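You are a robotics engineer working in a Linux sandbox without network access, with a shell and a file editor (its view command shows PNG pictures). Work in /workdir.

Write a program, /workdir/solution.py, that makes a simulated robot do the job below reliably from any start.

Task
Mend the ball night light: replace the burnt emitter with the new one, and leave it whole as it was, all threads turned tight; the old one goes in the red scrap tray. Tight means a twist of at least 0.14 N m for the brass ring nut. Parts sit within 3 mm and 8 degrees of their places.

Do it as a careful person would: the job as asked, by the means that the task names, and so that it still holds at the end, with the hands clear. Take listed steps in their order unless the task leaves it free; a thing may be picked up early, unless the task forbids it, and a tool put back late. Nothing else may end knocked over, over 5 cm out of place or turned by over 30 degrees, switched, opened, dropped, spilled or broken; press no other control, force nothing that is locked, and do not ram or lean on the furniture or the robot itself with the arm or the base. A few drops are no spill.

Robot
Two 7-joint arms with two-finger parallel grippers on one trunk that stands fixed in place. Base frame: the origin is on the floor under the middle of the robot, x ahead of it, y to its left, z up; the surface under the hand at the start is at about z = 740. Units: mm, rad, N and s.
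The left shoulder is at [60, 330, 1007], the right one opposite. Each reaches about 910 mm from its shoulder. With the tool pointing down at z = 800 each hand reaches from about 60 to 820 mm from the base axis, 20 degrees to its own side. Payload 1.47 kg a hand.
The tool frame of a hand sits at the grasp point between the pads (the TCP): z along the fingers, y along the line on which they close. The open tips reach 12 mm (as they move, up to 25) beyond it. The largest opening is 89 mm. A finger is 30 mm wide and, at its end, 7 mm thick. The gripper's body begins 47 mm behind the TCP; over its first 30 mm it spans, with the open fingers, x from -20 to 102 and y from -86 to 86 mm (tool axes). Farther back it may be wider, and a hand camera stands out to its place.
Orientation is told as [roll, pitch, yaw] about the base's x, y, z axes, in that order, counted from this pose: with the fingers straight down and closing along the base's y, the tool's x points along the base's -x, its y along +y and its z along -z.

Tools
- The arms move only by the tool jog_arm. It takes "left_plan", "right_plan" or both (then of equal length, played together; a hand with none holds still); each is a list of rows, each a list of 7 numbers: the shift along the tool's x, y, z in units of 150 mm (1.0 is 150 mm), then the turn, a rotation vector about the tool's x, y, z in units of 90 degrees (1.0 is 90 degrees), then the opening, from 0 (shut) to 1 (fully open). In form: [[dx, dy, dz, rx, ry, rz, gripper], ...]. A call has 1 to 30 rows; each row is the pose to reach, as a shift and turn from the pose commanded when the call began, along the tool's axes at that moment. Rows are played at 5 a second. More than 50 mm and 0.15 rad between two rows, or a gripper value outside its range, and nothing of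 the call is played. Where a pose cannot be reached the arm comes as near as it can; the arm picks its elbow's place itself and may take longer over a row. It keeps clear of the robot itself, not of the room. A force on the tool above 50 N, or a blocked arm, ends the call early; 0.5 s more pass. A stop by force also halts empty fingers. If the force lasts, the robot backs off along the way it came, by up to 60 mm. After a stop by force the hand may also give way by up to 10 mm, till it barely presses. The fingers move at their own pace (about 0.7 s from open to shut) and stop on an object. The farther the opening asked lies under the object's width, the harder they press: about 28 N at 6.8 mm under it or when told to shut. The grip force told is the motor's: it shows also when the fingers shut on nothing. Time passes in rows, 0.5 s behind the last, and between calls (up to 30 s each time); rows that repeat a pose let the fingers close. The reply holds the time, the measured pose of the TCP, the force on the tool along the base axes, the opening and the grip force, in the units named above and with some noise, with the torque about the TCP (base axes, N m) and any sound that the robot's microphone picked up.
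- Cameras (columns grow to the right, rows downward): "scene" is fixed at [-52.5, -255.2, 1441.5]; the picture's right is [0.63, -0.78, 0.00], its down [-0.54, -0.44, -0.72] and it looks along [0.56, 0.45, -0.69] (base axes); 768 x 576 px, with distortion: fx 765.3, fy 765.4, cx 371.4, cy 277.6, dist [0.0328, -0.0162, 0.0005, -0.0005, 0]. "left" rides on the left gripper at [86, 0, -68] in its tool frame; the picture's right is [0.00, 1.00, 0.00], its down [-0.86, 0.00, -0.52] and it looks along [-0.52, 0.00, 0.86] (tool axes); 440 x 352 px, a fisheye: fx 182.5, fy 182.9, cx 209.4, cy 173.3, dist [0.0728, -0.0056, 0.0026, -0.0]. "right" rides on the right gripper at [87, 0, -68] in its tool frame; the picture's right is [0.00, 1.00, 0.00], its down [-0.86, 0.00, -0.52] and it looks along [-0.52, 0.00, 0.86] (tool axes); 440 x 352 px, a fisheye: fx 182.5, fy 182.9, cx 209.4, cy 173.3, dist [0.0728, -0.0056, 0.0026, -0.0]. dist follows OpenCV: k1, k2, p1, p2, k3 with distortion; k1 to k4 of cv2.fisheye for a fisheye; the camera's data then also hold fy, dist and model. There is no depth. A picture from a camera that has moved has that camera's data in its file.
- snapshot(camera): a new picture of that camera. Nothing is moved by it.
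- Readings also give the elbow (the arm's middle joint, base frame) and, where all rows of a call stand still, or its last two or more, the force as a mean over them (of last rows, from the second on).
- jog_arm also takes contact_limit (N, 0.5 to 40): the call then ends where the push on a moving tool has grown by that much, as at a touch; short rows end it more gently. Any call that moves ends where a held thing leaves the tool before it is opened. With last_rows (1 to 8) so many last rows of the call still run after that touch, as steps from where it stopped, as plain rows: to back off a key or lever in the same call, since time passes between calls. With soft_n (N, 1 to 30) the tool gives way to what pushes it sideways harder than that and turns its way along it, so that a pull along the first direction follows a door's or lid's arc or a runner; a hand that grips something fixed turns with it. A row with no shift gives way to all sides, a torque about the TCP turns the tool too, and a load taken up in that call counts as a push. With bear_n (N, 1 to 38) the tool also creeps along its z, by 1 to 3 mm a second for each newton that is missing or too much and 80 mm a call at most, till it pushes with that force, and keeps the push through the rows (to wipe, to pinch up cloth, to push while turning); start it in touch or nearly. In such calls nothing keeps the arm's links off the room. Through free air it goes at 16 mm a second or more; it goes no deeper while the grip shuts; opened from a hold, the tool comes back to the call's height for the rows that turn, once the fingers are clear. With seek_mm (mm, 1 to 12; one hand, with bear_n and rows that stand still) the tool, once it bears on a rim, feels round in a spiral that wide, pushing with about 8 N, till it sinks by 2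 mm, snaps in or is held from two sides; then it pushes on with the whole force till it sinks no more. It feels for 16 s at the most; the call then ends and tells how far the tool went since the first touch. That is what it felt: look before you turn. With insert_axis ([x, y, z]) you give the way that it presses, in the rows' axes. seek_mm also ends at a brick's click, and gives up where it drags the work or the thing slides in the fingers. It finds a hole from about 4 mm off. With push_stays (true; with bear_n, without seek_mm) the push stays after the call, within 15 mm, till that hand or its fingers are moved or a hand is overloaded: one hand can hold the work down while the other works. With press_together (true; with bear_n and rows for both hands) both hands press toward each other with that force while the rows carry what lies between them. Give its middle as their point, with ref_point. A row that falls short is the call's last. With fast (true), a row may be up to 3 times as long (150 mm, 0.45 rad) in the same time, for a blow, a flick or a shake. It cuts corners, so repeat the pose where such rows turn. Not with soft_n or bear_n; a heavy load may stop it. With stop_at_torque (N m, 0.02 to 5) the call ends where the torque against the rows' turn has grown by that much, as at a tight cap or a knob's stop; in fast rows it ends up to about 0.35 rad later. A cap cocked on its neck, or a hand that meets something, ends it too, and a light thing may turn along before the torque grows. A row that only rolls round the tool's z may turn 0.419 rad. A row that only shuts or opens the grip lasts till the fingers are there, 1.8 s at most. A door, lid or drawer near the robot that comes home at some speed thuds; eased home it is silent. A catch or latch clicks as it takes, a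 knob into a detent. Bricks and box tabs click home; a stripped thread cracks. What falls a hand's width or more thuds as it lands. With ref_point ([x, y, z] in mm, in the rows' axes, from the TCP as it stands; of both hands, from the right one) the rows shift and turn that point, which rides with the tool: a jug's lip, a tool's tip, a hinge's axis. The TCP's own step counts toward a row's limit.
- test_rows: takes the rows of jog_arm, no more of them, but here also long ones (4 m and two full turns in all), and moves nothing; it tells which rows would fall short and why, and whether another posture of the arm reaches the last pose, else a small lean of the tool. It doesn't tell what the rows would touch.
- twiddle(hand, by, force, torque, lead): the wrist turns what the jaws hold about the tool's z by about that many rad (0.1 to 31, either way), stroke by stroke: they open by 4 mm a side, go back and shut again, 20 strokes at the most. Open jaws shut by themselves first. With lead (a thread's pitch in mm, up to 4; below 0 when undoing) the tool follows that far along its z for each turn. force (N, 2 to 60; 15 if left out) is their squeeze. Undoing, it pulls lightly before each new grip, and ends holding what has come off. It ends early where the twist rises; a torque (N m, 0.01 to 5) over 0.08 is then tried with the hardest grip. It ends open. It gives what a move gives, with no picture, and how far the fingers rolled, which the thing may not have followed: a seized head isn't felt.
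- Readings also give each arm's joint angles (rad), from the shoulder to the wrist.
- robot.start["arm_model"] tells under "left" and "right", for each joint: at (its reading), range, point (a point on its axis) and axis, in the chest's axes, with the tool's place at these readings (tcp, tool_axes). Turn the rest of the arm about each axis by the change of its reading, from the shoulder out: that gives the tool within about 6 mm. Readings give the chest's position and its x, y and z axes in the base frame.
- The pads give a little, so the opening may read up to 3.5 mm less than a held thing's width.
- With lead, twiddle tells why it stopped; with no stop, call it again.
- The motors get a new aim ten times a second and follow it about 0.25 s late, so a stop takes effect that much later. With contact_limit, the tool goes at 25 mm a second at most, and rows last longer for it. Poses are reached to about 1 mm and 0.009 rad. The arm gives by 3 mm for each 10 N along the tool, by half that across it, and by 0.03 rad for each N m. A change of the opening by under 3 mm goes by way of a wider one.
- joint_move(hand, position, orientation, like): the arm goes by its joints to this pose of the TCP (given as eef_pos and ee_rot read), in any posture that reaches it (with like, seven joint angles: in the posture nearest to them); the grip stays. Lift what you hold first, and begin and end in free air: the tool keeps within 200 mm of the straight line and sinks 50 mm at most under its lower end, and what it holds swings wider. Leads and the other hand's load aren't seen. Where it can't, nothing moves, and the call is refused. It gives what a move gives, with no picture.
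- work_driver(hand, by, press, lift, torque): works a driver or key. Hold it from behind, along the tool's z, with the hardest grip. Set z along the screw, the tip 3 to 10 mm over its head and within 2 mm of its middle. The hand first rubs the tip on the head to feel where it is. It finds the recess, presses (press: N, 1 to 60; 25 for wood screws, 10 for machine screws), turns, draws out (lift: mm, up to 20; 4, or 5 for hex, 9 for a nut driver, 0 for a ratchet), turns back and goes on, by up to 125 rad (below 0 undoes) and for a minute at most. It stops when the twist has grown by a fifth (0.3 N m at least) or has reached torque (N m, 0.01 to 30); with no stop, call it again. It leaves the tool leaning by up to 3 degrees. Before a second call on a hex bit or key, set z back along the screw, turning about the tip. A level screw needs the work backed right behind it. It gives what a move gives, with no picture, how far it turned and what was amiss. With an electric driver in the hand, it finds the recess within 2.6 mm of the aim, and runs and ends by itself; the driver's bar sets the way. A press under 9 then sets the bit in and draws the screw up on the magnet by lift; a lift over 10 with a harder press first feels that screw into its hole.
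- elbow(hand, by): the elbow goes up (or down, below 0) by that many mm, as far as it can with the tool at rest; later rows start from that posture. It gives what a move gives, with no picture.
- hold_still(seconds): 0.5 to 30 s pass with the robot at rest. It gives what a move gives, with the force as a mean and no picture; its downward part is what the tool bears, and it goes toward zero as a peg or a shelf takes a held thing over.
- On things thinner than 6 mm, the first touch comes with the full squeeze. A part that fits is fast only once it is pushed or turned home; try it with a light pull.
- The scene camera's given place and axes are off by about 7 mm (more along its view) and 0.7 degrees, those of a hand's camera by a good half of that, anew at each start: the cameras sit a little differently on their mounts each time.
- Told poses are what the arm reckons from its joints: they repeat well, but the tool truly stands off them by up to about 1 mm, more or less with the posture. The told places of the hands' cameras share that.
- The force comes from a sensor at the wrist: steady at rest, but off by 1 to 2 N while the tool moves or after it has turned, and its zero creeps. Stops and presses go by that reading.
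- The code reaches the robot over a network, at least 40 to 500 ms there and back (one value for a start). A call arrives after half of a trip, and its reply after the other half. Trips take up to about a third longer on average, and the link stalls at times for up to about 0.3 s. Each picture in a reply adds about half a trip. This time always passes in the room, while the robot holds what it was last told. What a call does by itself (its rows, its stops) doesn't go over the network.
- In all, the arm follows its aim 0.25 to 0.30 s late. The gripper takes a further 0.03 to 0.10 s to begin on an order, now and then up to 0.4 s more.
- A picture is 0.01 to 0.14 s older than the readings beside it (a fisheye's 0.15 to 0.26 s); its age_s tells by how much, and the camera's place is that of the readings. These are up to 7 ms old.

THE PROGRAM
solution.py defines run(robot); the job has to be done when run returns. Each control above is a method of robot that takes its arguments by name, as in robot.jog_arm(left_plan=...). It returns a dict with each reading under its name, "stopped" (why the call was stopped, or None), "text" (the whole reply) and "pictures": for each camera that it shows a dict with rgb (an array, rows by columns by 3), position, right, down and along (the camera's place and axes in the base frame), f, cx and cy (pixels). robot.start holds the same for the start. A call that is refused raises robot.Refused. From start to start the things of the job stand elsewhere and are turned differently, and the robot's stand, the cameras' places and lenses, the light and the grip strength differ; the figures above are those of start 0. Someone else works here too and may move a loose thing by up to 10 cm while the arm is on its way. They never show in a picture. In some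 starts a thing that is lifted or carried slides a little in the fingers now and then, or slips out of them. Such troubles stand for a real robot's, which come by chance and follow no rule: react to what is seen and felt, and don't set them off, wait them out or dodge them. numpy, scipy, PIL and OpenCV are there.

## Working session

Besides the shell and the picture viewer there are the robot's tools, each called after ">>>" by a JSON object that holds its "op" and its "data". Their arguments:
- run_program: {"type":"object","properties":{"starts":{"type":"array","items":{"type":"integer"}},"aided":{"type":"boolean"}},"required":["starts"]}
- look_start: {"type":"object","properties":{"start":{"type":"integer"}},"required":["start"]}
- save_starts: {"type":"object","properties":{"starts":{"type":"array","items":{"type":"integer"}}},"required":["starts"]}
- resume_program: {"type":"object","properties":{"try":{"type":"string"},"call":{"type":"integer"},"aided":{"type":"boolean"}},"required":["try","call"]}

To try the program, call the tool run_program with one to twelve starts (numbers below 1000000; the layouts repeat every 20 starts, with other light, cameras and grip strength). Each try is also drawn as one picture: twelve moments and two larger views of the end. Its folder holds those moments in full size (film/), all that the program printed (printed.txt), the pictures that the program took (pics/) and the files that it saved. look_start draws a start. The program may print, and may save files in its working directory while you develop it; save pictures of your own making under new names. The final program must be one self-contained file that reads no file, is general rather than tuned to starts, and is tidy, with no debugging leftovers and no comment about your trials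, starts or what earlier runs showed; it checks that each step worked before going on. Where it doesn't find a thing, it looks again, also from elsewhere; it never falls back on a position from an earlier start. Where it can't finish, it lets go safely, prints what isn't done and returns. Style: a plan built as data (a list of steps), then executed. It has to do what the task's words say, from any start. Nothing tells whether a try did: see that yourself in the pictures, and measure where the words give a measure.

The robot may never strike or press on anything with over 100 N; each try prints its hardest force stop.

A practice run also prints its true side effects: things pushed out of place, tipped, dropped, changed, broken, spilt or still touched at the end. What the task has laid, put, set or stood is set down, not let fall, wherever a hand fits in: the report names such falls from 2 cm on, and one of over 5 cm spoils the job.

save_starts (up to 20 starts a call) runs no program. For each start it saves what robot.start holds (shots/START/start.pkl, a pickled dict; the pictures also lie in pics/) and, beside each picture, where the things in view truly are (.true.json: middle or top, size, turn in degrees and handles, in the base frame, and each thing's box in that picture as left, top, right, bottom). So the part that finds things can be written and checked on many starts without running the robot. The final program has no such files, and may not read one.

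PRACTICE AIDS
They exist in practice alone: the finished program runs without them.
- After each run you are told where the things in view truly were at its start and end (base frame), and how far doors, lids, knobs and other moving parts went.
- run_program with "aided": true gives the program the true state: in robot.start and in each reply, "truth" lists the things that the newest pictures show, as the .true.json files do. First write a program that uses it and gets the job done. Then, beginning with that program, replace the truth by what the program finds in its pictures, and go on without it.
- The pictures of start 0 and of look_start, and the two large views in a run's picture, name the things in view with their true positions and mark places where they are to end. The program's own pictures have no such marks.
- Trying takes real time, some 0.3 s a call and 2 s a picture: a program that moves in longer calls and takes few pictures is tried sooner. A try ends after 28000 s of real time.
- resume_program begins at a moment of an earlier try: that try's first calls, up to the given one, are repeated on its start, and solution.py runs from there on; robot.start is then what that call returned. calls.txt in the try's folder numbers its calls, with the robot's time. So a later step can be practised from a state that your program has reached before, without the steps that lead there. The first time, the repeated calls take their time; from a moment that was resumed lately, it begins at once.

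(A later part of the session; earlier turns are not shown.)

```bash
cd /workdir && cat src/d_see.py src/e_bench.py src/y_log.py src/z_tail.py
```

```text
# ---------------------------------------------------------------------------- seeing

# Tests on log R/G and log B/G, counted from the board's green; that cancels light and colour cast.
COLOURS = {
    "green": lambda r, b: (r < 0.2) & (abs(b) < 0.2),
    "blue": lambda r, b: (r < 0.55) & (b > 0.32),
    "red": lambda r, b: (r > 0.6) & (r + b > 0.76),
    "yellow": lambda r, b: (r > 0.25) & (b < -0.38),
    "grey": lambda r, b: (r > 0.1) & (r < 0.6) & (abs(b + 0.13 * r - 0.22) < 0.12),
}


class View:
    """A picture from a hand's fisheye camera.

    The mount says how the camera sits on the hand: its offset from the TCP and its small turn
    against the told axes, both in camera axes, and the relative error of its focal length.
    """

    def __init__(self, picture, tcp, hand_axes, opening, mount):
        self.picture, self.tcp = picture, tcp
        self.rgb = picture["rgb"].astype(np.float32)
        self.told_axes = Rotation.from_matrix([picture[k] for k in ("right", "down", "along")]).as_matrix()
        self.centre = np.array([picture["cx"], picture["cy"]])
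        self.lens = [*picture["dist"][::-1], 1]
        self.set_mount(mount)
        self.smooth = cv2.GaussianBlur(self.rgb, None, 0.9)
        hues = self.hue(self.smooth[::3, ::3]).reshape(-1, 2)
        greens = hues[(hues[:, 0] < -0.14) & (hues[:, 1] < -0.07)]
        self.green = np.median(greens, axis=0) if len(greens) > 100 else np.float32([-0.32, -0.22])
        self.free = np.zeros(self.rgb.shape[:2], np.uint8)
        cv2.circle(self.free, self.centre.astype(int).tolist(), int(1.17 * picture["f"]), 1, -1)
        for x0, x1, y0, y1, z in hand_blocks(opening)[:-1]:
            block = np.mgrid[x0:x1:3j, y0:y1:3j, -50:z:3j].reshape(3, -1).T
            for side in (1, -1):
                pixels = self.project(tcp + block * [1, side, 1] @ hand_axes.T)
                cv2.fillConvexPoly(self.free, cv2.convexHull(pixels.astype(np.int32)), 0)

    def set_mount(self, mount):
        self.origin = self.tcp + mount[:3] @ self.told_axes
        self.axes = Rotation.from_rotvec(mount[3:6]).as_matrix() @ self.told_axes
        self.focal = (1 + mount[6]) * np.array([self.picture["f"], self.picture["fy"]])

    def project(self, points):
        local = (points - self.origin) @ self.axes.T
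        off = np.linalg.norm(local[..., :2], axis=-1, keepdims=True) + 1e-9
        angle = np.arctan2(off, local[..., 2:])
        return self.centre + self.focal * local[..., :2] * angle * np.polyval(self.lens, angle ** 2) / off

    def rays(self, pixels):
        plane = (pixels - self.centre) / self.focal
        angle = off = np.linalg.norm(plane, axis=-1, keepdims=True) + 1e-9
        for _ in range(6):
            angle = off / np.polyval(self.lens, angle ** 2)
        return np.hstack([plane * np.sin(angle) / off, np.cos(angle)]) @ self.axes

    def sample(self, points, image=None):
        """The colours at an array of points, and which of them are in sight past the hand."""
        shape = points.shape[:-1]
        pixels = self.project(points).astype(np.float32).reshape(shape[0], -1, 2)
        colours = cv2.remap(self.rgb if image is None else image, pixels, None, cv2.INTER_CUBIC).clip(0)
        return colours.reshape(*shape, 3), cv2.remap(self.free, pixels, None, cv2.INTER_NEAREST).reshape(shape) > 0

    @staticmethod
    def hue(colours):
        return np.log((colours[..., ::2] + 2) / (colours[..., 1:2] + 2))

    def shows(self, colour, points):
        """Which of the points are seen in that colour."""
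        colours, in_sight = self.sample(points, self.smooth)
        return in_sight & COLOURS[colour](*np.moveaxis(self.hue(colours) - self.green, -1, 0))


class Outline:
    """The outline that a convex cloud of points shows in a view, in a plane across the line of sight."""

    def __init__(self, view, cloud):
        self.view, self.middle = view, cloud.mean(axis=0)
        self.range = np.linalg.norm(self.middle - view.origin)
        self.pixel = self.range / view.focal[0]
        self.sight = unit(self.middle - view.origin)
        across = unit(np.cross(view.axes[1], self.sight))
        self.plane = np.array([across, np.cross(self.sight, across)])
        self.hull = cv2.convexHull(self.pierce(cloud - view.origin).astype(np.float32), returnPoints=False)
        self.corners = self.pierce(cloud[self.hull[:, 0]] - view.origin)

    def pierce(self, rays):
        return self.range * (rays @ self.plane.T) / (rays @ self.sight).clip(1e-6)[:, None]

    def outside(self, rays):
        """By how many mm each ray passes outside."""
        normals = circle(120).T
        return (self.pierce(rays) @ normals - (self.corners @ normals).max(axis=0)).max(axis=1)

    def trace(self, count=60):
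        """Points spread evenly along it, with the directions along it and outward."""
        loop = np.vstack([self.corners, self.corners[:1]])
        run = np.r_[0, np.cumsum(np.linalg.norm(np.diff(loop, axis=0), axis=1))]
        points = np.column_stack([np.interp(np.arange(count) * run[-1] / count, run, c) for c in loop.T])
        along = unit(np.roll(points, -1, axis=0) - np.roll(points, 1, axis=0))
        return self.middle + points @ self.plane, along @ self.plane, along[:, ::-1] * [1, -1] @ self.plane


@dataclass
class Edges:
    """Where an outline was found in a picture."""
    pixels: np.ndarray
    strength: np.ndarray
    match: float        # share of the visible outline that lies on a clear edge


ANY_CONTRAST = np.array([[0.25, 0.5, 0.25], [2, -2, 0], [0, -1.5, 1.5]])
BLUE_TO_GREEN = np.array([0.125, 1.75, -1.375])


def find_edges(view, cloud, play, covers=(), blue=False):
    """Slide the cloud's outline by up to `play` mm onto the picture's edges; None if out of sight."""
    outline = Outline(view, cloud)
    points, along, outward = outline.trace()
    shown = view.sample(points)[1] & view.sample(points + 2 * outline.pixel * outward)[1]
    for cover in covers:
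        shown &= Outline(view, cover).outside(points - view.origin) > 2
    if shown.mean() < 0.3:
        return None
    points, along, outward = points[shown], along[shown], outward[shown]
    fine = outline.pixel / 4
    half = int(play / fine) + 16
    offsets = np.arange(-half, half + 1) * fine
    strips = points[:, None] + outward[:, None] * offsets[:, None]
    colours = np.mean([view.sample(strips + k * outline.pixel * along[:, None])[0] for k in (-1.2, 0, 1.2)], axis=0)
    slope = 4 * gaussian_filter1d(np.sqrt(colours + 8), 2.5, axis=1, order=1)
    edge = (slope @ BLUE_TO_GREEN).clip(0) if blue else np.linalg.norm(slope @ ANY_CONTRAST.T, axis=2)
    each = np.arange(len(points))
    shifts = np.mgrid[-play:play:2 * fine, -play:play:2 * fine].reshape(2, -1).T
    shifts = shifts[np.linalg.norm(shifts, axis=1) <= play] @ outline.plane
    trials = np.rint(shifts @ outward.T / fine).astype(int) + half
    best = trials[np.tanh(edge / 0.6)[each, trials].mean(axis=1).argmax()]
    peak = (edge * (abs(np.arange(len(offsets)) - best[:, None]) <= 7)).argmax(axis=1)
    clear = (abs(peak - best) <= 4) & (edge[each, peak] > 2.5 * np.median(edge[each, best + 15]))
    return Edges(view.project(strips[each, peak]), np.tanh(edge[each, peak] / 0.6), clear.mean())


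def misfit(view, cloud, edges):
    """How far the edges lie off the cloud's outline, in weighted pixels."""
    outline = Outline(view, cloud)
    return edges.strength * outline.outside(view.rays(edges.pixels)) / outline.pixel


def fit_shape(view, shape, guess, play, covers=(), blue=False):
    """The numbers near the guess for which shape(numbers) suits the picture, and how well it does."""
    for reach in (play, min(play, 3)):
        edges = find_edges(view, shape(guess), reach, covers, blue)
        if edges is None:
            return guess, 0.0
        guess = guess + least_squares(lambda change: misfit(view, shape(guess + change), edges),
                                      np.zeros(len(guess)), loss="soft_l1", f_scale=0.4, max_nfev=15).x
    return guess, edges.match


def fit_place(view, part, guess, play, covers=()):
    """Where an upright part stands near the guess, and how well its outline suits the picture."""
    cloud = part.points(guess[2] * UP)
    xy, match = fit_shape(view, lambda xy: cloud + at(xy, 0), guess[:2], play, covers, blue=part is FOOT)
    return at(xy, guess[2]), match


def lamp_covers(foot, parts):
    return [part.points(foot + part.seat * UP) for part in parts]


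def fit_mount(views, told, foot):
    """The camera mount and the lamp's place with which all views of the whole lamp agree."""
    doubt = np.array([1, 1, 1.3, 0.0023, 0.0023, 0.0023, 0.0025])

    def clouds(state):
        return lamp_covers(at(state[7:], BOARD), (FOOT, BALL, NUT, REFLECTOR))

    def errors(state):
        solids = clouds(state)
        for view in views:
            view.set_mount(state)
        return np.concatenate([misfit(view, solids[k], edges) for view, k, edges in found]
                              + [(state[:7] - told) / doubt])

    best = np.r_[told, foot[:2]]
    for play in (14, 4, 2):
        solids = clouds(best)
        found = [(view, 0, find_edges(view, solids[0], play, solids[1:], blue=True)) for view in views]
        found += [(view, 1, find_edges(view, solids[1], play)) for view in views]
        found = [entry for entry in found if entry[2] and entry[2].match > 0.25]
        if len(found) < len(views):
            raise Trouble("the lamp's outline does not show")
        best = least_squares(errors, best, loss="soft_l1", f_scale=0.4, x_scale=np.r_[doubt, 1, 1], max_nfev=12).x
        left_over = np.median(abs(errors(best)))
    if left_over > 0.5:
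        raise Trouble("the views of the lamp do not agree")
    return best[:7], at(best[7:], BOARD)


CELL = 2.0
TABLE_GRID = np.mgrid[100:950:CELL, -450:550:CELL].transpose(1, 2, 0)


def disc(radius):
    """A filter that takes the mean over a disc of grid cells."""
    cells = cv2.getStructuringElement(cv2.MORPH_ELLIPSE, [2 * round(radius / CELL) + 1] * 2)
    return cells.astype(np.float32) / cells.sum()


@dataclass
class Oblong:
    """A rectangle on the level; its yaw is that of the long sides."""
    middle: np.ndarray
    yaw: float
    half: np.ndarray

    @property
    def sides(self):
        return toward(np.array([self.yaw, self.yaw + QUARTER]))

    def depth(self, places):
        """How far inside the places lie."""
        return (self.half - abs((np.asarray(places)[..., :2] - self.middle) @ self.sides.T)).min(axis=-1)

    def border(self, count):
        spokes = circle(count)
        return self.middle + (self.half * spokes / abs(spokes).max(axis=1, keepdims=True)) @ self.sides


def oblong_round(mask):
    """The smallest rectangle round the largest patch in a mask over the table, or None."""
    mask = cv2.morphologyEx(mask.astype(np.uint8), cv2.MORPH_OPEN, np.ones((5, 5)))
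    patches = cv2.findContours(mask.T.copy(), cv2.RETR_EXTERNAL, cv2.CHAIN_APPROX_SIMPLE)[0]
    if not patches:
        return None
    middle, size, angle = cv2.minAreaRect(max(patches, key=cv2.contourArea))
    return Oblong(TABLE_GRID[0, 0] + CELL * np.array(middle), np.radians(angle) + QUARTER * (size[1] > size[0]),
                  CELL * np.array([max(size), min(size)]) / 2)


def green_mask(views):
    return np.any([view.shows("green", at(TABLE_GRID, BOARD)) for view in views], axis=0)


def tray_in(view):
    """The scrap tray, or None where it is not in plain sight."""
    tray = oblong_round(view.shows("red", at(TABLE_GRID, TRAY_RIM - 1)) & view.shows("red", at(TABLE_GRID, TRAY_FLOOR)))
    if tray is None or abs(tray.half - TRAY_HALF).max() > 6.5:
        return None
    return Oblong(tray.middle, tray.yaw, TRAY_HALF)


def find_spots(view, part, allowed):
    """Places within the allowed mask that show a round patch of the part's colour and size."""
    mask = view.shows(part.colour, at(TABLE_GRID, BOARD + np.mean(part.rings, axis=0)[1])).astype(np.float32)
    inner, outer = (cv2.filter2D(mask, -1, disc(part.radius + extra)) for extra in (0, 12))
    share = (part.radius / (part.radius + 12)) ** 2
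    score = allowed * (inner - outer) / (1 - share)
    spots = []
    while score.max() > 0.25 and len(spots) < 6:
        spots.append(TABLE_GRID[np.unravel_index(score.argmax(), score.shape)])
        score[apart(TABLE_GRID, spots[-1]) < part.radius + 12] = 0
    return spots


def shows_dome(view, place):
    """Whether the yellow dome of a sound emitter is to be seen."""
    return view.shows("yellow", place + at(1.5 * circle(12), 12)).mean() > 0.6


def post_turn(view, foot):
    """The yaw of the square post's faces, as a phasor of four times that angle."""
    patch = np.mgrid[-11:11.1:0.25, -11:11.1:0.25].transpose(1, 2, 0)
    light = np.sqrt(view.sample(foot + at(patch, FOOT.height - 2))[0][..., 2] + 8)
    slope_x, slope_y = np.gradient(cv2.GaussianBlur(light, None, 1.5))
    slope = (slope_x + 1j * slope_y)[apart(patch, (0, 0)) < 10]
    return np.sum(abs(slope) ** 2 * np.exp(4j * np.angle(slope))) / np.sum(abs(slope) ** 2)


def socket_turn(view, place):
    """The yaw of the four dots that mark an emitter's socket faces, as a phasor like the post's."""
    angles = np.arange(72) * 2 * np.pi / 72
    rings = place + at(np.linspace(7.3, 9.3, 5)[:, None, None] * toward(angles), 10)
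    light = np.log(view.sample(rings)[0].mean(axis=(0, 2)) + 4)
    dips = (np.minimum(np.roll(light, 4), np.roll(light, -4)) - light).clip(0)
    return np.sum(dips ** 2 * np.exp(4j * angles)) / (np.sum(dips ** 2) + 0.02)


# ---------------------------------------------------------------------------- knowing

class Bench:
    """Where things are. A part whose whereabouts are in doubt is listed both as fitted and as loose."""

    def __init__(self):
        self.board = self.tray = self.foot = None
        self.bare = None        # mask of the board where nothing was seen to lie
        self.shunned = []       # places where something unknown was in the way
        self.fitted = {BURNT, LENS, REFLECTOR, NUT, BALL}
        self.loose = {NEW: None}

    @property
    def top(self):
        return BOARD + max(part.seat + part.height for part in {FOOT, *self.fitted})

    def seat(self, part):
        return self.foot + part.seat * UP

    def grounded(self, place):
        """The place on the surface that lies under it."""
        if apart(place, self.foot) < FOOT.radius:
            return at(place, BOARD + FOOT.rings[-1][1])
        if self.tray.depth(place) > 0:
            return at(place, TRAY_FLOOR)
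        return at(place, BOARD if self.board.depth(place) > 0 else TABLE)

    @property
    def backward(self):
        """The way across the board, toward the leaflet that leans behind it."""
        return self.board.sides[1] * np.sign(self.board.sides[1, 0])

    def behind(self, places):
        """How far behind the board the places lie."""
        return (places[..., :2] - self.board.middle) @ self.backward - self.board.half[1]

    def others(self, part):
        return [(other, place) for other, place in self.loose.items() if other is not part and place is not None]

    def obstacles(self, part):
        """Points on everything but that part."""
        rims = [Oblong(self.tray.middle, self.tray.yaw, TRAY_HALF - wall).border(90) for wall in (0, 5)]
        border = self.board.border(600)
        leaflet = [at(border[self.behind(border) > -1] + (25 + rise / 2) * self.backward, TABLE + rise)
                   for rise in range(20, 160, 30)]
        return np.vstack([FOOT.points(self.foot), self.foot + at(20 * circle(36), self.top - BOARD),
                          at(np.vstack(rims), TRAY_RIM), at(border, BOARD), *leaflet,
                          *(other.points(place) for other, place in self.others(part))])

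    def room(self, places, part):
        """How far the places lie from everything but that part."""
        gaps = [apart(places, place) - other.radius for other, place in [(FOOT, self.foot), *self.others(part)]]
        return np.min([*gaps, -self.tray.depth(places)], axis=0)

    def free_spot(self, part, shoulder):
        """A place to put the part aside: near the lamp, in easy reach, with room for the hand."""
        reach = apart(TABLE_GRID, shoulder)
        usable = (cv2.filter2D(self.bare.astype(np.float32), -1, disc(34)) > 0.99) & (reach > 280) & (reach < 690)
        for place in self.shunned:
            usable &= apart(TABLE_GRID, place) > 50
        if not usable.any():
            raise Trouble("there is no room on the board")
        cost = (apart(TABLE_GRID, self.foot) + 10 * (65 - self.room(TABLE_GRID, part)).clip(0)
                + (60 - self.board.depth(TABLE_GRID)).clip(0) + (reach - 600).clip(0))
        return at(TABLE_GRID[usable][cost[usable].argmin()], BOARD)




import json, traceback, time
class Spy:
    """dev only: logs every call"""
    def __init__(s, robot):
        s.r = robot; s.start = robot.start; s.Refused = robot.Refused; s.k = 0; s.T = {}; s.last = robot.start
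        s.f = open('log.txt', 'w'); s.j = open('snaps.jsonl', 'w'); s.upd(robot.start); s.tag = ''; s.extra = {}
    def say(s, *a): print(*a, file=s.f, flush=True)
    def upd(s, r):
        t = r.get('truth') or []
        if isinstance(t, dict): t = t.get('things', [])
        s.seen = {}
        for x in t:
            if 'centre' in x:
                n = x['name'].split()[-1] if 'emitter' not in x['name'] else x['name'].split()[0]
                v = [*x['centre'], x['yaw'], x['tilt'], x['foot_top_z'][0]]
                if s.T.get(n) != v and s.k: s.say('      T', n, *[int(q) for q in v])
                s.T[n] = v; s.seen[n] = v
    def __getattr__(s, f):
        def call(**kw):
            import sys
            fr = sys._getframe(1); st = []
            while fr and len(st) < 14 and fr.f_code.co_name != 'run': st.append(fr.f_code.co_name); fr = fr.f_back
            st = '/'.join(x for x in st[::-1] if x not in ('call', 'jog', 'execute', 'attempt', 'att', 'g', 'move', 'look', '<genexpr>', '<listcomp>'))
            try: r = getattr(s.r, f)(**kw)
            except Exception as e: s.k += 1; s.say(s.k, f, 'REFUSED', e); raise
            s.k += 1
            if f == 'snapshot':
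                s.say(s.k, 'snap', s.tag, st); s.upd(r); n = kw['camera']
                print(json.dumps({'k': s.k, 'cam': n, 'tag': s.tag or st, 'tcp': list(s.last.get(n + '_eef_pos', [])), 'rot': list(s.last.get(n + '_ee_rot', [])), 'w': s.last.get(n + '_grip_width'), 'T': s.T, 'seen': list(s.seen), **s.extra}), file=s.j, flush=True); s.tag = ''
            elif f != 'test_rows':
                n = kw.get('hand') or ('left' if 'left_plan' in kw else 'right'); s.last = r
                ex = [l[:110] for l in r['text'].split('\n') if l and not l.startswith(('left', 'right', 'chest', 'clock'))]
                o = {k: (round(v, 2) if isinstance(v, float) else v) for k, v in kw.items() if 'plan' not in k and k not in ('hand', 'position', 'orientation', 'like')}
                c = lambda v: ','.join('%g' % x for x in v)
                s.say(s.k, st, '' if f == 'jog_arm' else f, n[0], 't%g' % r['clock'], c(r[n + '_eef_pos']), 'r', c(r[n + '_ee_rot']), 'F', c(r[n + '_ft_force']), 'Tz', r[n + '_wrist_torque'][2], 'w', r[n + '_grip_width'], 'g', r[n + '_grasp_force'], 'j7 %.1f' % r[n + '_joint angles'][6], o or '', ex or '')
            else: s.say(s.k, 'test', r['text'][:200])
            return r
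        return call


_run = run
def run(robot):
    import builtins
    S = Spy(robot); G = globals(); np.set_printoptions(precision=1, suppress=True, linewidth=200)
    def show(v):
        if isinstance(v, Part): return v.name.split()[0]
        if isinstance(v, complex): return '%.1fdeg|%.2f' % (np.degrees(np.angle(v)) / 4, abs(v))
        if isinstance(v, float): return '%.2f' % v
        if isinstance(v, (tuple, list)): return ' '.join(show(x) for x in v[:7])
        if isinstance(v, np.ndarray): return str(v) if v.size < 10 else ''
        if isinstance(v, Oblong): return '%s %.0f %s' % (v.middle, np.degrees(v.yaw), v.half)
        return str(v) if v is None or isinstance(v, (bool, np.bool_, int, str)) else ''
    def logged(f):
        def g(*a, **k):
            r = f(*a, **k); S.say('    #', f.__name__, show(a[:3]), '->', show(r)); return r
        return g
    for n in LOGGED:
        if '.' in n: c, m = n.split('.'); setattr(G[c], m, logged(getattr(G[c], m)))
        else: G[n] = logged(G[n])
    _look = Job.look
    def look(self): S.extra = {'mount': list(self.mount)}; return _look(self)
    Job.look = look
    _att = attempt
    def att(job, words, *a): S.say('##', words); return _att(job, words, *a)
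    G['attempt'] = att
    def pr(*a, **k):
        if k: return builtins.print(*a, **k)
        S.say('## !!', *a); builtins.print(str(a[0])[:90])
    G['print'] = pr
    try: _run(S)
    except Exception: S.say(traceback.format_exc()); builtins.print(traceback.format_exc()[-200:])
    S.snapshot(camera='left'); S.snapshot(camera='scene')
LOGGED = ['fit_place', 'find_spots', 'tray_in', 'fit_mount', 'post_turn', 'socket_turn', 'shows_dome', 'Job.sight_in_hand', 'Job.roomiest_pose', 'Arm.touch_down']
```

```bash
cd /workdir; cat dev/lg.sh; cat dev/ed.py; ls runs | tail -20; dev/lg.sh runs/021_start45 | sed -n '/## take off the ball/,$p' | cut -c1-220 | head -220
```

```text
#!/bin/bash
# compact log view: results, stops, guards
grep -E "^      T|\['|#" $1/log.txt | sed -E "s/ r -?[0-9.,-]+ F/ F/; s/ j7 [-0-9.]+//; s/^ +//; s/stopped in row [0-9]+ .left hand.: (the )?//; s/force on the tool changed by as much as was asked.*/TOUCH/; s/; the commanded.*//; s/\{.*\}//; s/ +/ /g; s/\[ /[/g; s/ \]/]/g; s/fit_place/fit/" | cut -c1-170 | awk '/^T/{printf " |%s",substr($0,2); next} {printf "\n%s",$0}'
echo
def edit(p,*pairs):
    p='/workdir/src/'+p; s=open(p).read()
    for a,b in pairs:
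        if isinstance(a,tuple):
            i=s.index(a[0]); j=s.index(a[1],i); s=s[:i]+b+s[j:]
        else:
            assert s.count(a)==1,(a,s.count(a)); s=s.replace(a,b)
    open(p,'w').write(s)
019_start30
019_start32
020_start21
020_start22
020_start27
020_start28
020_start30
020_start32
021_start32
021_start40
021_start43
021_start44
021_start45
021_start46
021_start49
021_start51
021_start53
021_start55
021_start57
021_start58
## take off the ball
# fit foot [408.3 98.4 748.] -> [408.8 98.2 748.] 1.00 | reflector 408 98 803 -109 0 784 | ball 408 98 834 -109 0 814
# fit ball [408.5 98.5 813.6] -> [408.2 97.9 813.6] 0.82
# sight_in_hand ball -> 0.68
23 take_off/lift/comes_free l t38.1 408.4,98.3,856.8 F 0.1,0,-0.1 Tz 0.0 w 39.6 g 17.3 ['heard: pop']
# roomiest_pose ball [394. 212. 748.] -> [394. 212. 781.] 0.96 [-0. -0.] | reflector 408 99 803 -109 0 784 | ball 393 212 850 -95 0 830
29 take_off/put_aside/lower/touch_down l t48.4 394,211.7,780.4 F -0.1,-0.2,-0.2 Tz 0.0 w 39.6 g 17.2 ['TOUCH
# touch_down [394. 212. 780.9] -> -0.50
## have the lamp within reach
## unscrew the ring nut | ball 394 212 768 -95 0 748
# fit foot [408.8 98.2 748.] -> [408.2 98.6 748.] 1.00
# roomiest_pose ring [320. 24. 748.] -> [320. 24. 773.] 0.23 [-0. -0.] | nut 320 25 839 82 0 831 | tray 417 -34 759 139 0 748
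74 unscrew/put_aside/lower/touch_down l t143.6 320.3,23.3,773 F 0.1,-0.1,0.3 Tz 0.0 w 51.1 g 19.6 ['TOUCH
# touch_down [319.8 24. 773.] -> 0.02
## take off the reflector | nut 320 24 756 82 0 748
# fit foot [408.2 98.6 748.] -> [408.3 98.7 748.] 1.00
# fit reflector [408.5 98.6 784.] -> [408.9 98.9 784.] 0.50
# sight_in_hand reflector -> -0.50
# roomiest_pose reflector [318. 170. 748.] -> [318. 170. 778.] 0.74 [-0. -0.] | lens 408 99 802 -109 0 796 | reflector 318 171 834 -107 0 815 | burnt 408 99 793 -109 0 786
88 take_off/put_aside/lower/touch_down l t163.2 317.6,170,778.1 F -0.1,0.4,0.2 Tz 0.0 w 31.8 g 19.3 ['TOUCH
# touch_down [317.8 169.8 778.2] -> -0.10
## take off the lens | reflector 317 170 767 -107 0 748
# fit foot [408.3 98.7 748.] -> [408.7 98.8 748.] 1.00 | lens 408 98 802 -109 0 796
# fit lens [409. 98.4 796.] -> [408.3 98. 796.] 0.43
# sight_in_hand lens -> 0.78
# roomiest_pose lens [442. 282. 748.] -> [442. 282. 775.5] 1.17 [-0. -0.] | lens 442 281 814 -83 0 808
102 take_off/put_aside/lower/touch_down l t181.8 442.7,282.8,775.9 F 0,0.2,-0.1 Tz 0.0 w 21.8 g 18.7 ['TOUCH
# touch_down [442.3 282.7 775.9] -> 0.00
## put the burnt emitter in the scrap tray | lens 442 281 754 -83 0 748 | ball 401 292 768 -51 83 743
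# fit foot [408.7 98.8 748.] -> [408.7 99. 748.] 1.00
# fit burnt [408.8 98.8 785.9] -> [408.6 97.5 785.9] 0.08
# sight_in_hand burnt -> 1.03
110 scrap/pick/lift/comes_free l t191.7 408.6,98.7,824.8 F 0.1,-0.3,0.1 Tz 0.01 w 23.7 g 16.5 ['heard: pop'] | burnt 472 -1 827 -121 0 819
# tray_in -> [417. -34.] 139 [45. 35.]
# roomiest_pose burnt [417. -34. 752.] -> [417. -34. 780.5] 0.90 [-0. -0.]
116 scrap/lower/touch_down l t200.8 417.5,-34.6,780.4 F -0.2,-0.1,0.3 Tz 0.01 w 23.7 g 16.6 ['TOUCH
# touch_down [416.9 -34.2 780.6] -> -0.20 | burnt 417 -35 759 -99 0 752
# tray_in -> [417.5 -33.6] 139 [45. 35.]
## plug in the new emitter
# fit foot [408.7 99. 748.] -> [408.7 98.7 748.] 0.98
# post_turn [408.7 98.7 748.] -> 
# fit new [316. -144.1 748.] -> [315.5 -145.4 748.] 1.00
# shows_dome [315.5 -145.4 748.] -> True
# socket_turn [315.5 -145.4 748.] -> -0.7deg|0.93
# roomiest_pose new [315.5 -145.4 748.] -> [315.5 -145.4 776.5] 0.22 [-0. -0.] | new 316 -145 756 -90 2 748
# fit new [315.6 -145.7 748.1] -> [316.5 -146.2 748.1] 0.95
# sight_in_hand new -> -0.80 | new 408 99 808 -62 2 801
# fit foot [408.7 98.7 748.] -> [408.5 98.6 748.] 1.00
# fit new [407.8 98.7 800.4] -> [407.9 98.3 800.4] 0.63
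# sight_in_hand new -> 0.19
138 plug_in/set_on/lower/touch_down l t228.1 408.4,98.4,819.4 F 0.2,-0.4,-0.5 Tz 0.0 w 23.7 g 16.5 ['TOUCH
139 plug_in/set_on/lower/touch_down l t229.2 408.5,98.4,819.3 F 0,0,-0.5 Tz 0.0 w 23.7 g 16.5 ['TOUCH
# touch_down [408.6 98.7 814.4] -> 4.90
140 plug_in/press l t231.8 408.4,98.5,813.5 F -3.5,2.5,9.3 Tz 0.0 w 23.7 g 17.3 ['heard: snap']
146 plug_in/feel/touch_down l t240.3 408.4,99.2,820.9 F 0,-0.2,0.4 Tz 0.01 w 11.5 g 0.0 ['TOUCH
# touch_down [408.5 98.6 821.2] -> -0.30
## put back the lens | reflector 318 170 767 -107 0 748 | new 408 99 793 -18 0 786
# fit lens [442. 282. 748.] -> [442.5 282.3 748.] 1.00
# roomiest_pose lens [442.5 282.3 748.] -> [442.5 282.3 775.5] 1.18 [-0. -0.]
156 lay_on/pick/grip_loose/descend l t253.9 444.3,281.3,805 F 0.7,-0.5,2.3 Tz 0.01 w 42.2 g 0.0 ['TOUCH
## !! Could not put back the lens: TOUCH | ball 402 292 768 -55 83 743
# fit foot [408.5 98.6 748.] -> [408.4 98.7 748.] 1.00
# tray_in -> [416.7 -34.] 139 [45. 35.]
# fit ball [394. 212. 748.] -> [403.8 211.5 748.] 0.12
# find_spots ball -> [402. 296.] [194. -6.] [438. 260.] [188. -90.] [168. 252.] [156. 208.]
# fit ball [402. 296. 748.] -> [404.2 297.7 748.] 0.65
# fit ball [402. 296. 748.] -> [402.6 292.4 748.] 1.00
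# fit ring [320. 24. 748.] -> [321.4 23.7 748.] 1.00
# fit reflector [318. 170. 748.] -> [317.8 170.3 748.] 0.97
# fit lens [442.5 282.3 748.] -> [442.1 281.7 748.] 1.00
# fit lens [442.1 281.7 748.] -> [442.3 282. 748.] 1.00
# roomiest_pose lens [442.3 282. 748.] -> [442.3 282. 775.5] 2.87 [-0. -0.] | lens 442 282 755 -84 1 748
# fit lens [442.1 281.5 747.9] -> [441.1 281.9 747.9] 0.47
# sight_in_hand lens -> -1.09 | lens 409 99 816 153 1 810
# fit foot [408.4 98.7 748.] -> [408.6 98.7 748.] 0.98
# fit lens [408.7 98.3 809.] -> [409.3 98.5 809.] 1.00
# sight_in_hand lens -> -0.65
187 lay_on/set_on/lower/touch_down l t299.9 408.9,98.6,824.3 F -0.1,0,0 Tz 0.0 w 21.5 g 16.9 ['TOUCH
# touch_down [408.7 98.7 823.7] -> 0.60
192 lay_on/feel/touch_down l t306.6 408.4,98.8,832.7 F 0.1,0.1,0.1 Tz 0.0 w 4.8 g 0.0 ['TOUCH
# touch_down [408.6 98.7 833.2] -> -0.50
## put back the reflector | lens 408 99 802 151 0 796
# fit reflector [317.8 170.3 748.] -> [317.9 170.2 748.] 0.98
# roomiest_pose reflector [317.9 170.2 748.] -> [317.9 170.2 778.] 0.75 [-0. -0.] | reflector 317 171 767 -107 0 748
# fit reflector [317.6 170.6 748.] -> [318.7 171.5 748.] 0.90
# sight_in_hand reflector -> -1.35 | reflector 409 99 834 -109 0 815
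# fit foot [408.6 98.7 748.] -> [408.6 98.8 748.] 1.00
# fit reflector [409.1 98.3 815.2] -> [409.7 97.8 815.2] 0.55
# sight_in_hand reflector -> -0.10
206 lay_on/set_on/lower/touch_down l t325.9 409.1,98.8,814.3 F 0,0,0.1 Tz 0.0 w 31.8 g 19.9 ['TOUCH
# touch_down [408.6 98.9 814.2] -> 0.10
211 lay_on/feel/touch_down l t332.8 408.8,98.9,846.8 F 0.2,0.1,0.1 Tz -0.01 w 3.3 g 0.1 ['TOUCH
# touch_down [408.6 98.8 847.2] -> -0.40
## screw the ring nut tight | reflector 408 99 803 -109 0 784
# fit ring [321.4 23.7 748.] -> [321.7 23.6 748.] 1.00
# roomiest_pose ring [321.7 23.6 748.] -> [321.7 23.6 773.] 0.24 [-0. -0.]
# fit ring [321.6 24.1 748.1] -> [320.4 24.4 748.1] 0.12
# sight_in_hand ring -> 1.12 | nut 407 99 838 110 0 830
# fit foot [408.6 98.8 748.] -> [408.4 98.5 748.] 1.00
# fit ring [408.6 99.7 830.4] -> [407.2 98. 830.4] 0.71
# sight_in_hand ring -> 2.10
225 screw_on/set_on/lower/touch_down l t352.5 408.8,98.2,808.5 F 0,-0.2,-1 Tz -0.01 w 51.1 g 16.5 ['TOUCH
226 screw_on/set_on/lower/touch_down l t353.6 408.9,98.2,807.6 F 0.1,0.2,-1 Tz 0.01 w 51.1 g 16.5 ['TOUCH
# touch_down [408.2 98.3 799.8] -> 7.80
264 screw_on/turn_nut l t428 408,98.4,800.5 F 0.2,0.2,0.1 Tz -0.13 w 52.2 g 22.4 ['torque grew by the amount asked
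## snap on the ball | reflector 408 98 803 -109 0 784 | nut 408 99 783 117 0 775
# fit ball [402.6 292.4 748.] -> [402.6 292.3 748.] 1.00
# roomiest_pose ball [402.6 292.3 748.] -> [402.6 292.3 781.] 1.19 [-0. -0.] | ball 402 292 768 -53 83 743
# fit ball [402.3 292.4 748.] -> [402.3 291.4 748.] 1.00
# sight_in_hand ball -> 0.94 | ball 408 97 849 -80 83 824
# fit foot [408.4 98.5 748.] -> [408.4 98.1 748.] 1.00
# fit ball [408.4 97.7 829.4] -> [408. 97.1 829.4] 0.92
# sight_in_hand ball -> 0.77
287 snap_on/set_on/lower/touch_down l t460.3 408.8,98.1,854.8 F 0.2,-0.1,0.5 Tz 0.0 w 39.2 g 17.3 ['TOUCH
288 snap_on/set_on/lower/touch_down l t461.4 409,97.9,854.7 F 0.1,0,0.7 Tz 0.0 w 39.2 g 16.8 ['TOUCH
# touch_down [408.4 98. 846.5] -> 8.20
## !! Could not snap on the ball: the ball does not snap on
# roomiest_pose ball [352. 198. 748.] -> [352. 198. 781.] 0.88 [-0. -0.] | reflector 408 99 803 -109 0 784 | ball 350 199 849 -72 83 824
297 recover/put_aside/lower/touch_down l t476.3 352.3,198.3,781 F -0.1,-0.1,0.3 Tz 0.0 w 39.2 g 16.6 ['TOUCH
# touch_down [351.9 197.9 781.] -> 0.00 | ball 352 198 768 -74 83 743
# fit foot [408.4 98.1 748.] -> [408.5 98.8 748.] 1.00
# tray_in -> [416.9 -34.3] 139 [45. 35.]
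# fit ball [352. 198. 748.] -> [353. 198.1 748.] 1.00
# fit ball [353. 198.1 748.] -> [352.7 198. 748.] 1.00
# roomiest_pose ball [352.7 198. 748.] -> [352.7 198. 781.] 0.88 [-0. -0.] | ball 352 197 768 -72 83 743
# fit ball [352.6 198.1 748.1] -> [352.3 197.2 748.1] 1.00
# sight_in_hand ball -> 0.83 | ball 407 97 849 -81 82 824
# fit foot [408.5 98.8 748.] -> [408.2 98.9 748.] 1.00
# fit ball [407.6 97.7 829.7] -> [407.5 97.1 829.7] 0.84
# sight_in_hand ball -> 0.58
319 snap_on/set_on/lower/touch_down l t502.4 409.3,99.6,854.9 F 0,0,0.5 Tz 0.0 w 39.2 g 17.4 ['TOUCH
320 snap_on/set_on/lower/touch_down l t503.4 409.3,99.5,854.9 F -0.2,0,0.8 Tz 0.0 w 39.2 g 17.4 ['TOUCH
# touch_down [409. 99.6 846.5] -> 8.40
## !! Could not snap on the ball: the ball does not snap on
# roomiest_pose ball [354. 200. 748.] -> [354. 200. 781.] 0.88 [-0. -0.] | ball 352 199 849 -71 83 824
329 recover/put_aside/lower/touch_down l t518.2 354.2,201.7,781.1 F 0.1,0,0.2 Tz 0.01 w 39.2 g 17.0 ['TOUCH
# touch_down [354.6 200.8 781.] -> 0.10 | ball 353 200 768 -73 83 743
# fit foot [408.2 98.9 748.] -> [408.5 98.7 748.] 1.00
# tray_in -> [416.6 -34.9] 140 [45. 35.]
# fit ball [354. 200. 748.] -> [354.5 200.6 748.] 1.00
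# fit ball [354.5 200.6 748.] -> [354.3 200.7 748.] 1.00
# roomiest_pose ball [354.3 200.7 748.] -> [354.3 200.7 781.] 0.89 [-0. -0.] | ball 354 200 768 -79 83 744
# fit ball [354.7 200.8 748.1] -> [354.4 200.2 748.1] 1.00
# sight_in_hand ball -> 0.65 | ball 408 97 851 -92 82 826
# fit foot [408.5 98.7 748.] -> [408.7 98.8 748.] 1.00
# fit ball [408.5 97.8 830.3] -> [408.5 97.3 830.3] 0.90
# sight_in_hand ball -> 0.38
351 snap_on/set_on/lower/touch_down l t544.5 409,99.1,854.1 F 0.2,-0.1,0.6 Tz -0.01 w 39.2 g 18.0 ['TOUCH
352 snap_on/set_on/lower/touch_down l t545.5 409.1,99,854 F 0,0,0.8 Tz 0.0 w 39.2 g 18.3 ['TOUCH
# touch_down [408.8 98.9 846.3] -> 7.70
## !! Could not snap on the ball: the ball does not snap on
# roomiest_pose ball [320. 26. 748.] -> [320. 26. 781.] 0.44 [-0. -0.] | ball 318 27 849 -108 82 825
361 recover/put_aside/lower/touch_down l t560.6 319.9,26.9,780.4 F -0.2,0.3,-0.1 Tz 0.0 w 39.2 g 17.8 ['TOUCH
# touch_down [320.2 26.1 780.8] -> -0.40 | ball 319 27 768 -99 83 743
# fit foot [408.7 98.8 748.] -> [408.9 99.3 748.] 1.00
# tray_in -> [417.2 -34.3] 139 [45. 35.]
# fit ball [320. 26. 748.] -> [320.3 27. 748.] 1.00
# fit ball [320.3 27. 748.] -> [319.7 27.5 748.] 1.00
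# roomiest_pose ball [319.7 27.5 748.] -> [319.7 27.5 781.] 0.44 [-0. -0.] | ball 319 27 768 -105 83 744
# fit ball [319.7 27.6 747.9] -> [318.9 26.9 747.9] 1.00
# sight_in_hand ball -> 0.98 | ball 408 99 850 -87 83 826
# fit foot [408.9 99.3 748.] -> [408.5 98.4 748.] 1.00
# fit ball [409. 99.3 830.2] -> [408.3 98.5 830.2] 0.95
# sight_in_hand ball -> 1.01
383 snap_on/set_on/lower/touch_down l t585.8 407.9,98.2,854.4 F 0,-0.1,0.7 Tz 0.01 w 39.2 g 18.3 ['TOUCH
384 snap_on/set_on/lower/touch_down l t587 408,98.1,854.4 F 0.1,0,0.8 Tz 0.0 w 39.2 g 17.9 ['TOUCH
# touch_down [408.4 98.3 846.5] -> 7.90
## !! Could not snap on the ball: the ball does not snap on
# roomiest_pose ball [330. 182. 748.] -> [330. 182. 781.] 0.80 [-0. -0.] | reflector 408 99 803 -108 0 784 | ball 328 182 850 -86 83 826
393 recover/put_aside/lower/touch_down l t601.8 329.6,182,780.8 F 0.1,-0.1,0.3 Tz 0.0 w 39.2 g 17.4 ['TOUCH
# touch_down [329.9 181.9 781.] -> -0.20 | ball 328 182 768 -78 83 743
# fit foot [408.5 98.4 748.] -> [408.9 98.2 748.] 1.00
# tray_in -> [417.1 -34.2] 139 [45. 35.]
# fit ball [330. 182. 748.] -> [329.1 182.1 748.] 1.00
# fit ball [329.1 182.1 748.] -> [329.1 182. 748.] 1.00
# roomiest_pose ball [329.1 182. 748.] -> [329.1 182. 781.] 0.80 [-0. -0.] | ball 328 181 768 -78 83 743
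# fit ball [329.2 181.8 748.] -> [328.6 180.8 748.] 1.00
# sight_in_hand ball -> 1.13 | ball 408 97 849 -82 83 824
# fit foot [408.9 98.2 748.] -> [408.6 98.7 748.] 1.00
# fit ball [408.5 97.6 828.9] -> [408. 96.7 828.9] 0.95
# sight_in_hand ball -> 0.98
415 snap_on/set_on/lower/touch_down l t627.8 409.6,99,855.3 F -0.2,-0.1,0.9 Tz 0.0 w 39.2 g 17.8 ['TOUCH
416 snap_on/set_on/lower/touch_down l t629 409.6,99,855.3 F -0.2,0,1 Tz 0.0 w 39.2 g 17.9 ['TOUCH
# touch_down [408.9 99. 846.8] -> 8.50
## !! Could not snap on the ball: the ball does not snap on
## let go
# roomiest_pose ball [368. 206. 748.] -> [368. 206. 781.] 0.92 [-0. -0.] | ball 366 206 848 -74 82 823
424 recover/put_aside/lower/touch_down l t642.1 368,206.8,781.2 F 0.2,0.1,0.1 Tz 0.0 w 39.2 g 17.2 ['TOUCH
# touch_down [368.3 206.3 781.3] -> -0.10
## !! Not done: snap on the ball; take the hand clear | ball 367 206 768 -72 83 743
```

```bash
cd /workdir && ls runs/021_start45 runs/021_start45/film; ls runs/021_start45/pics | head -30; sed -n '/^7[0-9] /,/^106 /p' runs/021_start45/log.txt | cut -c1-200
```

```text
runs/021_start45:
calls.txt
film
film.png
log.txt
pics
printed.txt
snaps.jsonl
solution.py

runs/021_start45/film:
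00_0s.png
01_28s.png
02_67s.png
03_96s.png
04_122s.png
05_169s.png
06_211s.png
07_300s.png
08_371s.png
09_458s.png
10_632s.png
11_646s.png
000_left.json
000_left.png
000_right.json
000_right.png
000_scene.json
000_scene.png
004_left.json
004_left.png
006_left.json
006_left.png
008_left.json
008_left.png
011_left.json
011_left.png
014_left.json
014_left.png
016_left.json
016_left.png
019_left.json
019_left.png
021_left.json
021_left.png
023_left.json
023_left.png
027_left.json
027_left.png
032_left.json
032_left.png
040_left.json
040_left.png
70 unscrew/put_aside/travel  l t136 320.1,24.3,855.7 r 0.004,0,0.236 F 0.3,0.4,-1.1 Tz -0.01 w 51.1 g 19.7 j7 -2.0  
71 snap  unscrew/put_aside
      T nut 320 25 839 82 0 831
      T tray 417 -34 759 139 0 748
72 unscrew/put_aside/lower/travel  l t137.2 320.2,23.7,855.4 r 0.004,0,0.237 F 0.3,0.2,-1.1 Tz -0.01 w 51.1 g 18.1 j7 -2.0  
73 unscrew/put_aside/lower/touch_down/descend  l t141 319.9,24,785.1 r -0.003,0.002,0.237 F -0.1,-0.2,-0.9 Tz 0.01 w 51.1 g 19.4 j7 -2.1 {'contact_limit': 4} 
74 unscrew/put_aside/lower/touch_down  l t143.6 320.3,23.3,773 r -0.003,0.002,0.237 F 0.1,-0.1,0.3 Tz 0.0 w 51.1 g 19.6 j7 -2.1 {'contact_limit': 2} ['stopped in row 10 (left hand): the force on the t
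    # touch_down  [319.8  24.  773. ] -> 0.02
75 unscrew/put_aside/release  l t144.6 320.3,23.3,772.9 r -0.003,0.002,0.237 F -0.1,0.1,0 Tz 0.0 w 69.9 g 0.0 j7 -2.1  
## take off the reflector
76 take_off/grip_fitted/find_lamp/travel  l t146.4 319.4,24,854.8 r -0.005,0.002,0.237 F -0.1,0.1,-0.4 Tz -0.01 w 69.9 g 0.0 j7 -2.0  
77 take_off/grip_fitted/find_lamp/travel  l t148 408.4,99,855.7 r 0.002,0.002,0.716 F -0.2,0,0 Tz -0.01 w 52.2 g 0.1 j7 -1.8  
78 snap  take_off/grip_fitted/find_lamp
      T nut 320 24 756 82 0 748
    # fit_place  foot [408.2  98.6 748. ] -> [408.3  98.7 748. ] 1.00
79 take_off/grip_fitted/descend  l t150.8 408.2,98.4,814.2 r 0.002,0.002,0.714 F 0.1,0.1,0.1 Tz 0.01 w 52.2 g 0.1 j7 -1.9 {'contact_limit': 4} 
80 take_off/grip_fitted/grip  l t151.8 408.3,98.4,814.2 r 0.002,0.002,0.714 F 0.2,0,0 Tz 0.01 w 31.8 g 19.5 j7 -1.9  
81 snap  take_off/lift
    # fit_place  reflector [408.5  98.6 784. ] -> [408.9  98.9 784. ] 0.50
    # sight_in_hand   reflector -> -0.50
82 take_off/lift/comes_free  l t153.6 409,99,824.3 r 0,0.002,0.714 F 0.2,0.1,-0.4 Tz 0.0 w 31.8 g 19.7 j7 -1.9  
    # roomiest_pose  reflector [318. 170. 748.] -> [318. 170. 778.] 0.74 [-0. -0.]
83 take_off/put_aside/travel  l t154.6 408.5,98.8,846.7 r 0,0.002,0.714 F 0.1,0.1,-0.5 Tz 0.0 w 31.8 g 20.2 j7 -1.8  
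84 take_off/put_aside/travel  l t156.2 318.1,170.4,845.1 r 0.002,-0.005,0.738 F 0.3,0.2,-0.2 Tz 0.01 w 31.8 g 20.0 j7 -1.7  
85 snap  take_off/put_aside
      T lens 408 99 802 -109 0 796
      T reflector 318 171 834 -107 0 815
      T burnt 408 99 793 -109 0 786
86 take_off/put_aside/lower/travel  l t157.4 317.3,170,846.3 r 0.002,-0.005,0.738 F 0.1,0.3,-0.3 Tz 0.0 w 31.8 g 19.1 j7 -1.7  
87 take_off/put_aside/lower/touch_down/descend  l t160.6 318.1,169.5,790.2 r 0.002,-0.005,0.738 F 0.1,-0.1,-0.2 Tz 0.0 w 31.8 g 20.0 j7 -1.8 {'contact_limit': 4} 
88 take_off/put_aside/lower/touch_down  l t163.2 317.6,170,778.1 r 0.002,-0.005,0.738 F -0.1,0.4,0.2 Tz 0.0 w 31.8 g 19.3 j7 -1.8 {'contact_limit': 2} ['stopped in row 10 (left hand): the force on the
    # touch_down  [317.8 169.8 778.2] -> -0.10
89 take_off/put_aside/release  l t164.2 317.6,170,778.1 r 0.002,-0.005,0.738 F -0.1,0.2,0 Tz 0.0 w 50.0 g 0.0 j7 -1.8  
## take off the lens
90 take_off/grip_fitted/find_lamp/travel  l t165.8 318.1,169.9,841.1 r 0.002,-0.005,0.738 F 0.1,0,-0.2 Tz -0.01 w 50.0 g 0.1 j7 -1.7  
91 take_off/grip_fitted/find_lamp/travel  l t167.5 408.5,98.4,841.5 r -0.001,0,0.722 F -0.4,0.1,-0.2 Tz 0.0 w 42.2 g 0.0 j7 -1.8  
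92 snap  take_off/grip_fitted/find_lamp
      T reflector 317 170 767 -107 0 748
    # fit_place  foot [408.3  98.7 748. ] -> [408.7  98.8 748. ] 1.00
93 take_off/grip_fitted/descend  l t169.2 409.6,98.9,823.9 r -0.001,0,0.722 F 0.3,-0.2,0.1 Tz -0.01 w 42.2 g 0.0 j7 -1.9 {'contact_limit': 4} 
94 take_off/grip_fitted/grip  l t170.4 409.5,99,823.9 r -0.003,0,0.722 F 0.2,-0.1,0 Tz -0.01 w 21.8 g 18.4 j7 -1.9  
95 snap  take_off/lift
      T lens 408 98 802 -109 0 796
    # fit_place  lens [409.   98.4 796. ] -> [408.3  98.  796. ] 0.43
    # sight_in_hand   lens -> 0.78
96 take_off/lift/comes_free  l t172.2 409.3,99.1,833.6 r -0.003,0,0.722 F 0.3,0,-0.3 Tz -0.01 w 21.8 g 18.7 j7 -1.9  
    # roomiest_pose  lens [442. 282. 748.] -> [442.  282.  775.5] 1.17 [-0. -0.]
97 take_off/put_aside/travel  l t173.1 409.1,99.3,836.9 r -0.003,0,0.722 F 0.4,-0.1,-0.2 Tz -0.01 w 21.8 g 18.8 j7 -1.8  
98 take_off/put_aside/travel  l t175.3 442.4,282.5,836.3 r 0.002,0.005,1.175 F 0.2,0.1,0 Tz 0.0 w 21.8 g 18.6 j7 -1.8  
99 snap  take_off/put_aside
      T lens 442 281 814 -83 0 808
100 take_off/put_aside/lower/travel  l t176.4 442.4,282.3,836.3 r 0.002,0.005,1.173 F 0.3,0.1,0 Tz 0.0 w 21.8 g 18.4 j7 -1.8  
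101 take_off/put_aside/lower/touch_down/descend  l t179.2 443,283,787.3 r 0.002,0.005,1.173 F -0.2,-0.1,0.1 Tz 0.01 w 21.8 g 18.1 j7 -1.9 {'contact_limit': 4} 
102 take_off/put_aside/lower/touch_down  l t181.8 442.7,282.8,775.9 r 0.002,0.005,1.173 F 0,0.2,-0.1 Tz 0.0 w 21.8 g 18.7 j7 -1.9 {'contact_limit': 2} ['stopped in row 10 (left hand): the force on the
    # touch_down  [442.3 282.7 775.9] -> 0.00
103 take_off/put_aside/release  l t182.8 442.7,282.8,775.9 r 0.002,0.005,1.173 F 0.1,0.2,-0.1 Tz 0.0 w 39.6 g 0.0 j7 -1.9  
## put the burnt emitter in the scrap tray
104 scrap/pick/grip_fitted/find_lamp/travel  l t184.2 442.5,282.7,834.5 r 0,0.003,1.173 F 0.3,0,-0.1 Tz -0.01 w 39.6 g 0.0 j7 -1.8  
105 scrap/pick/grip_fitted/find_lamp/travel  l t186.4 408.7,98.3,833.7 r 0.002,-0.003,0.712 F -0.1,0.2,0 Tz -0.01 w 43.7 g 0.1 j7 -1.8  
106 snap  scrap/pick/grip_fitted/find_lamp
```

```bash
cd /workdir && python - <<'E'
import cv2,numpy as np,glob
fs=sorted(glob.glob('runs/021_start45/pics/*_left.png'))
print([f.split('/')[-1][:3] for f in fs])
sel=[f for f in fs if 26<int(f.split('/')[-1][:3])<110][:12]
ims=[cv2.putText(cv2.imread(f),f.split('/')[-1][:3],(5,20),0,.6,(0,0,255),2) for f in sel]
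while len(ims)%4: ims.append(0*ims[0])
cv2.imwrite('/tmp/a.png',np.vstack([np.hstack(ims[i:i+4]) for i in range(0,len(ims),4)]))
E
```

```text
['000', '004', '006', '008', '011', '014', '016', '019', '021', '023', '027', '032', '040', '091', '099', '103', '107', '115', '119', '123', '131', '135', '139', '148', '150', '152', '154', '159', '164', '185', '191', '193', '195', '198', '200', '202', '204', '206', '208', '213', '217', '229', '233', '238', '250', '254', '258', '317', '321', '325', '336', '344', '347', '349', '351', '355', '359', '370', '378', '380', '382', '384', '388', '393', '403', '412', '414', '416', '418', '422', '426', '436', '445', '447', '449', '451', '455', '459', '469', '476']
```

```bash
cd /workdir && python - <<'E'
import cv2,numpy as np,glob
fs=sorted(glob.glob('runs/021_start45/pics/*_left.png'))
sel=[f for f in fs if 26<int(f.split('/')[-1][:3])<140][:12]
ims=[cv2.putText(cv2.imread(f),f.split('/')[-1][:3],(5,20),0,.6,(0,0,255),2) for f in sel]
while len(ims)%4: ims.append(0*ims[0])
cv2.imwrite('/tmp/a.png',np.vstack([np.hstack(ims[i:i+4]) for i in range(0,len(ims),4)]))
E
```

```text
(no output)
```

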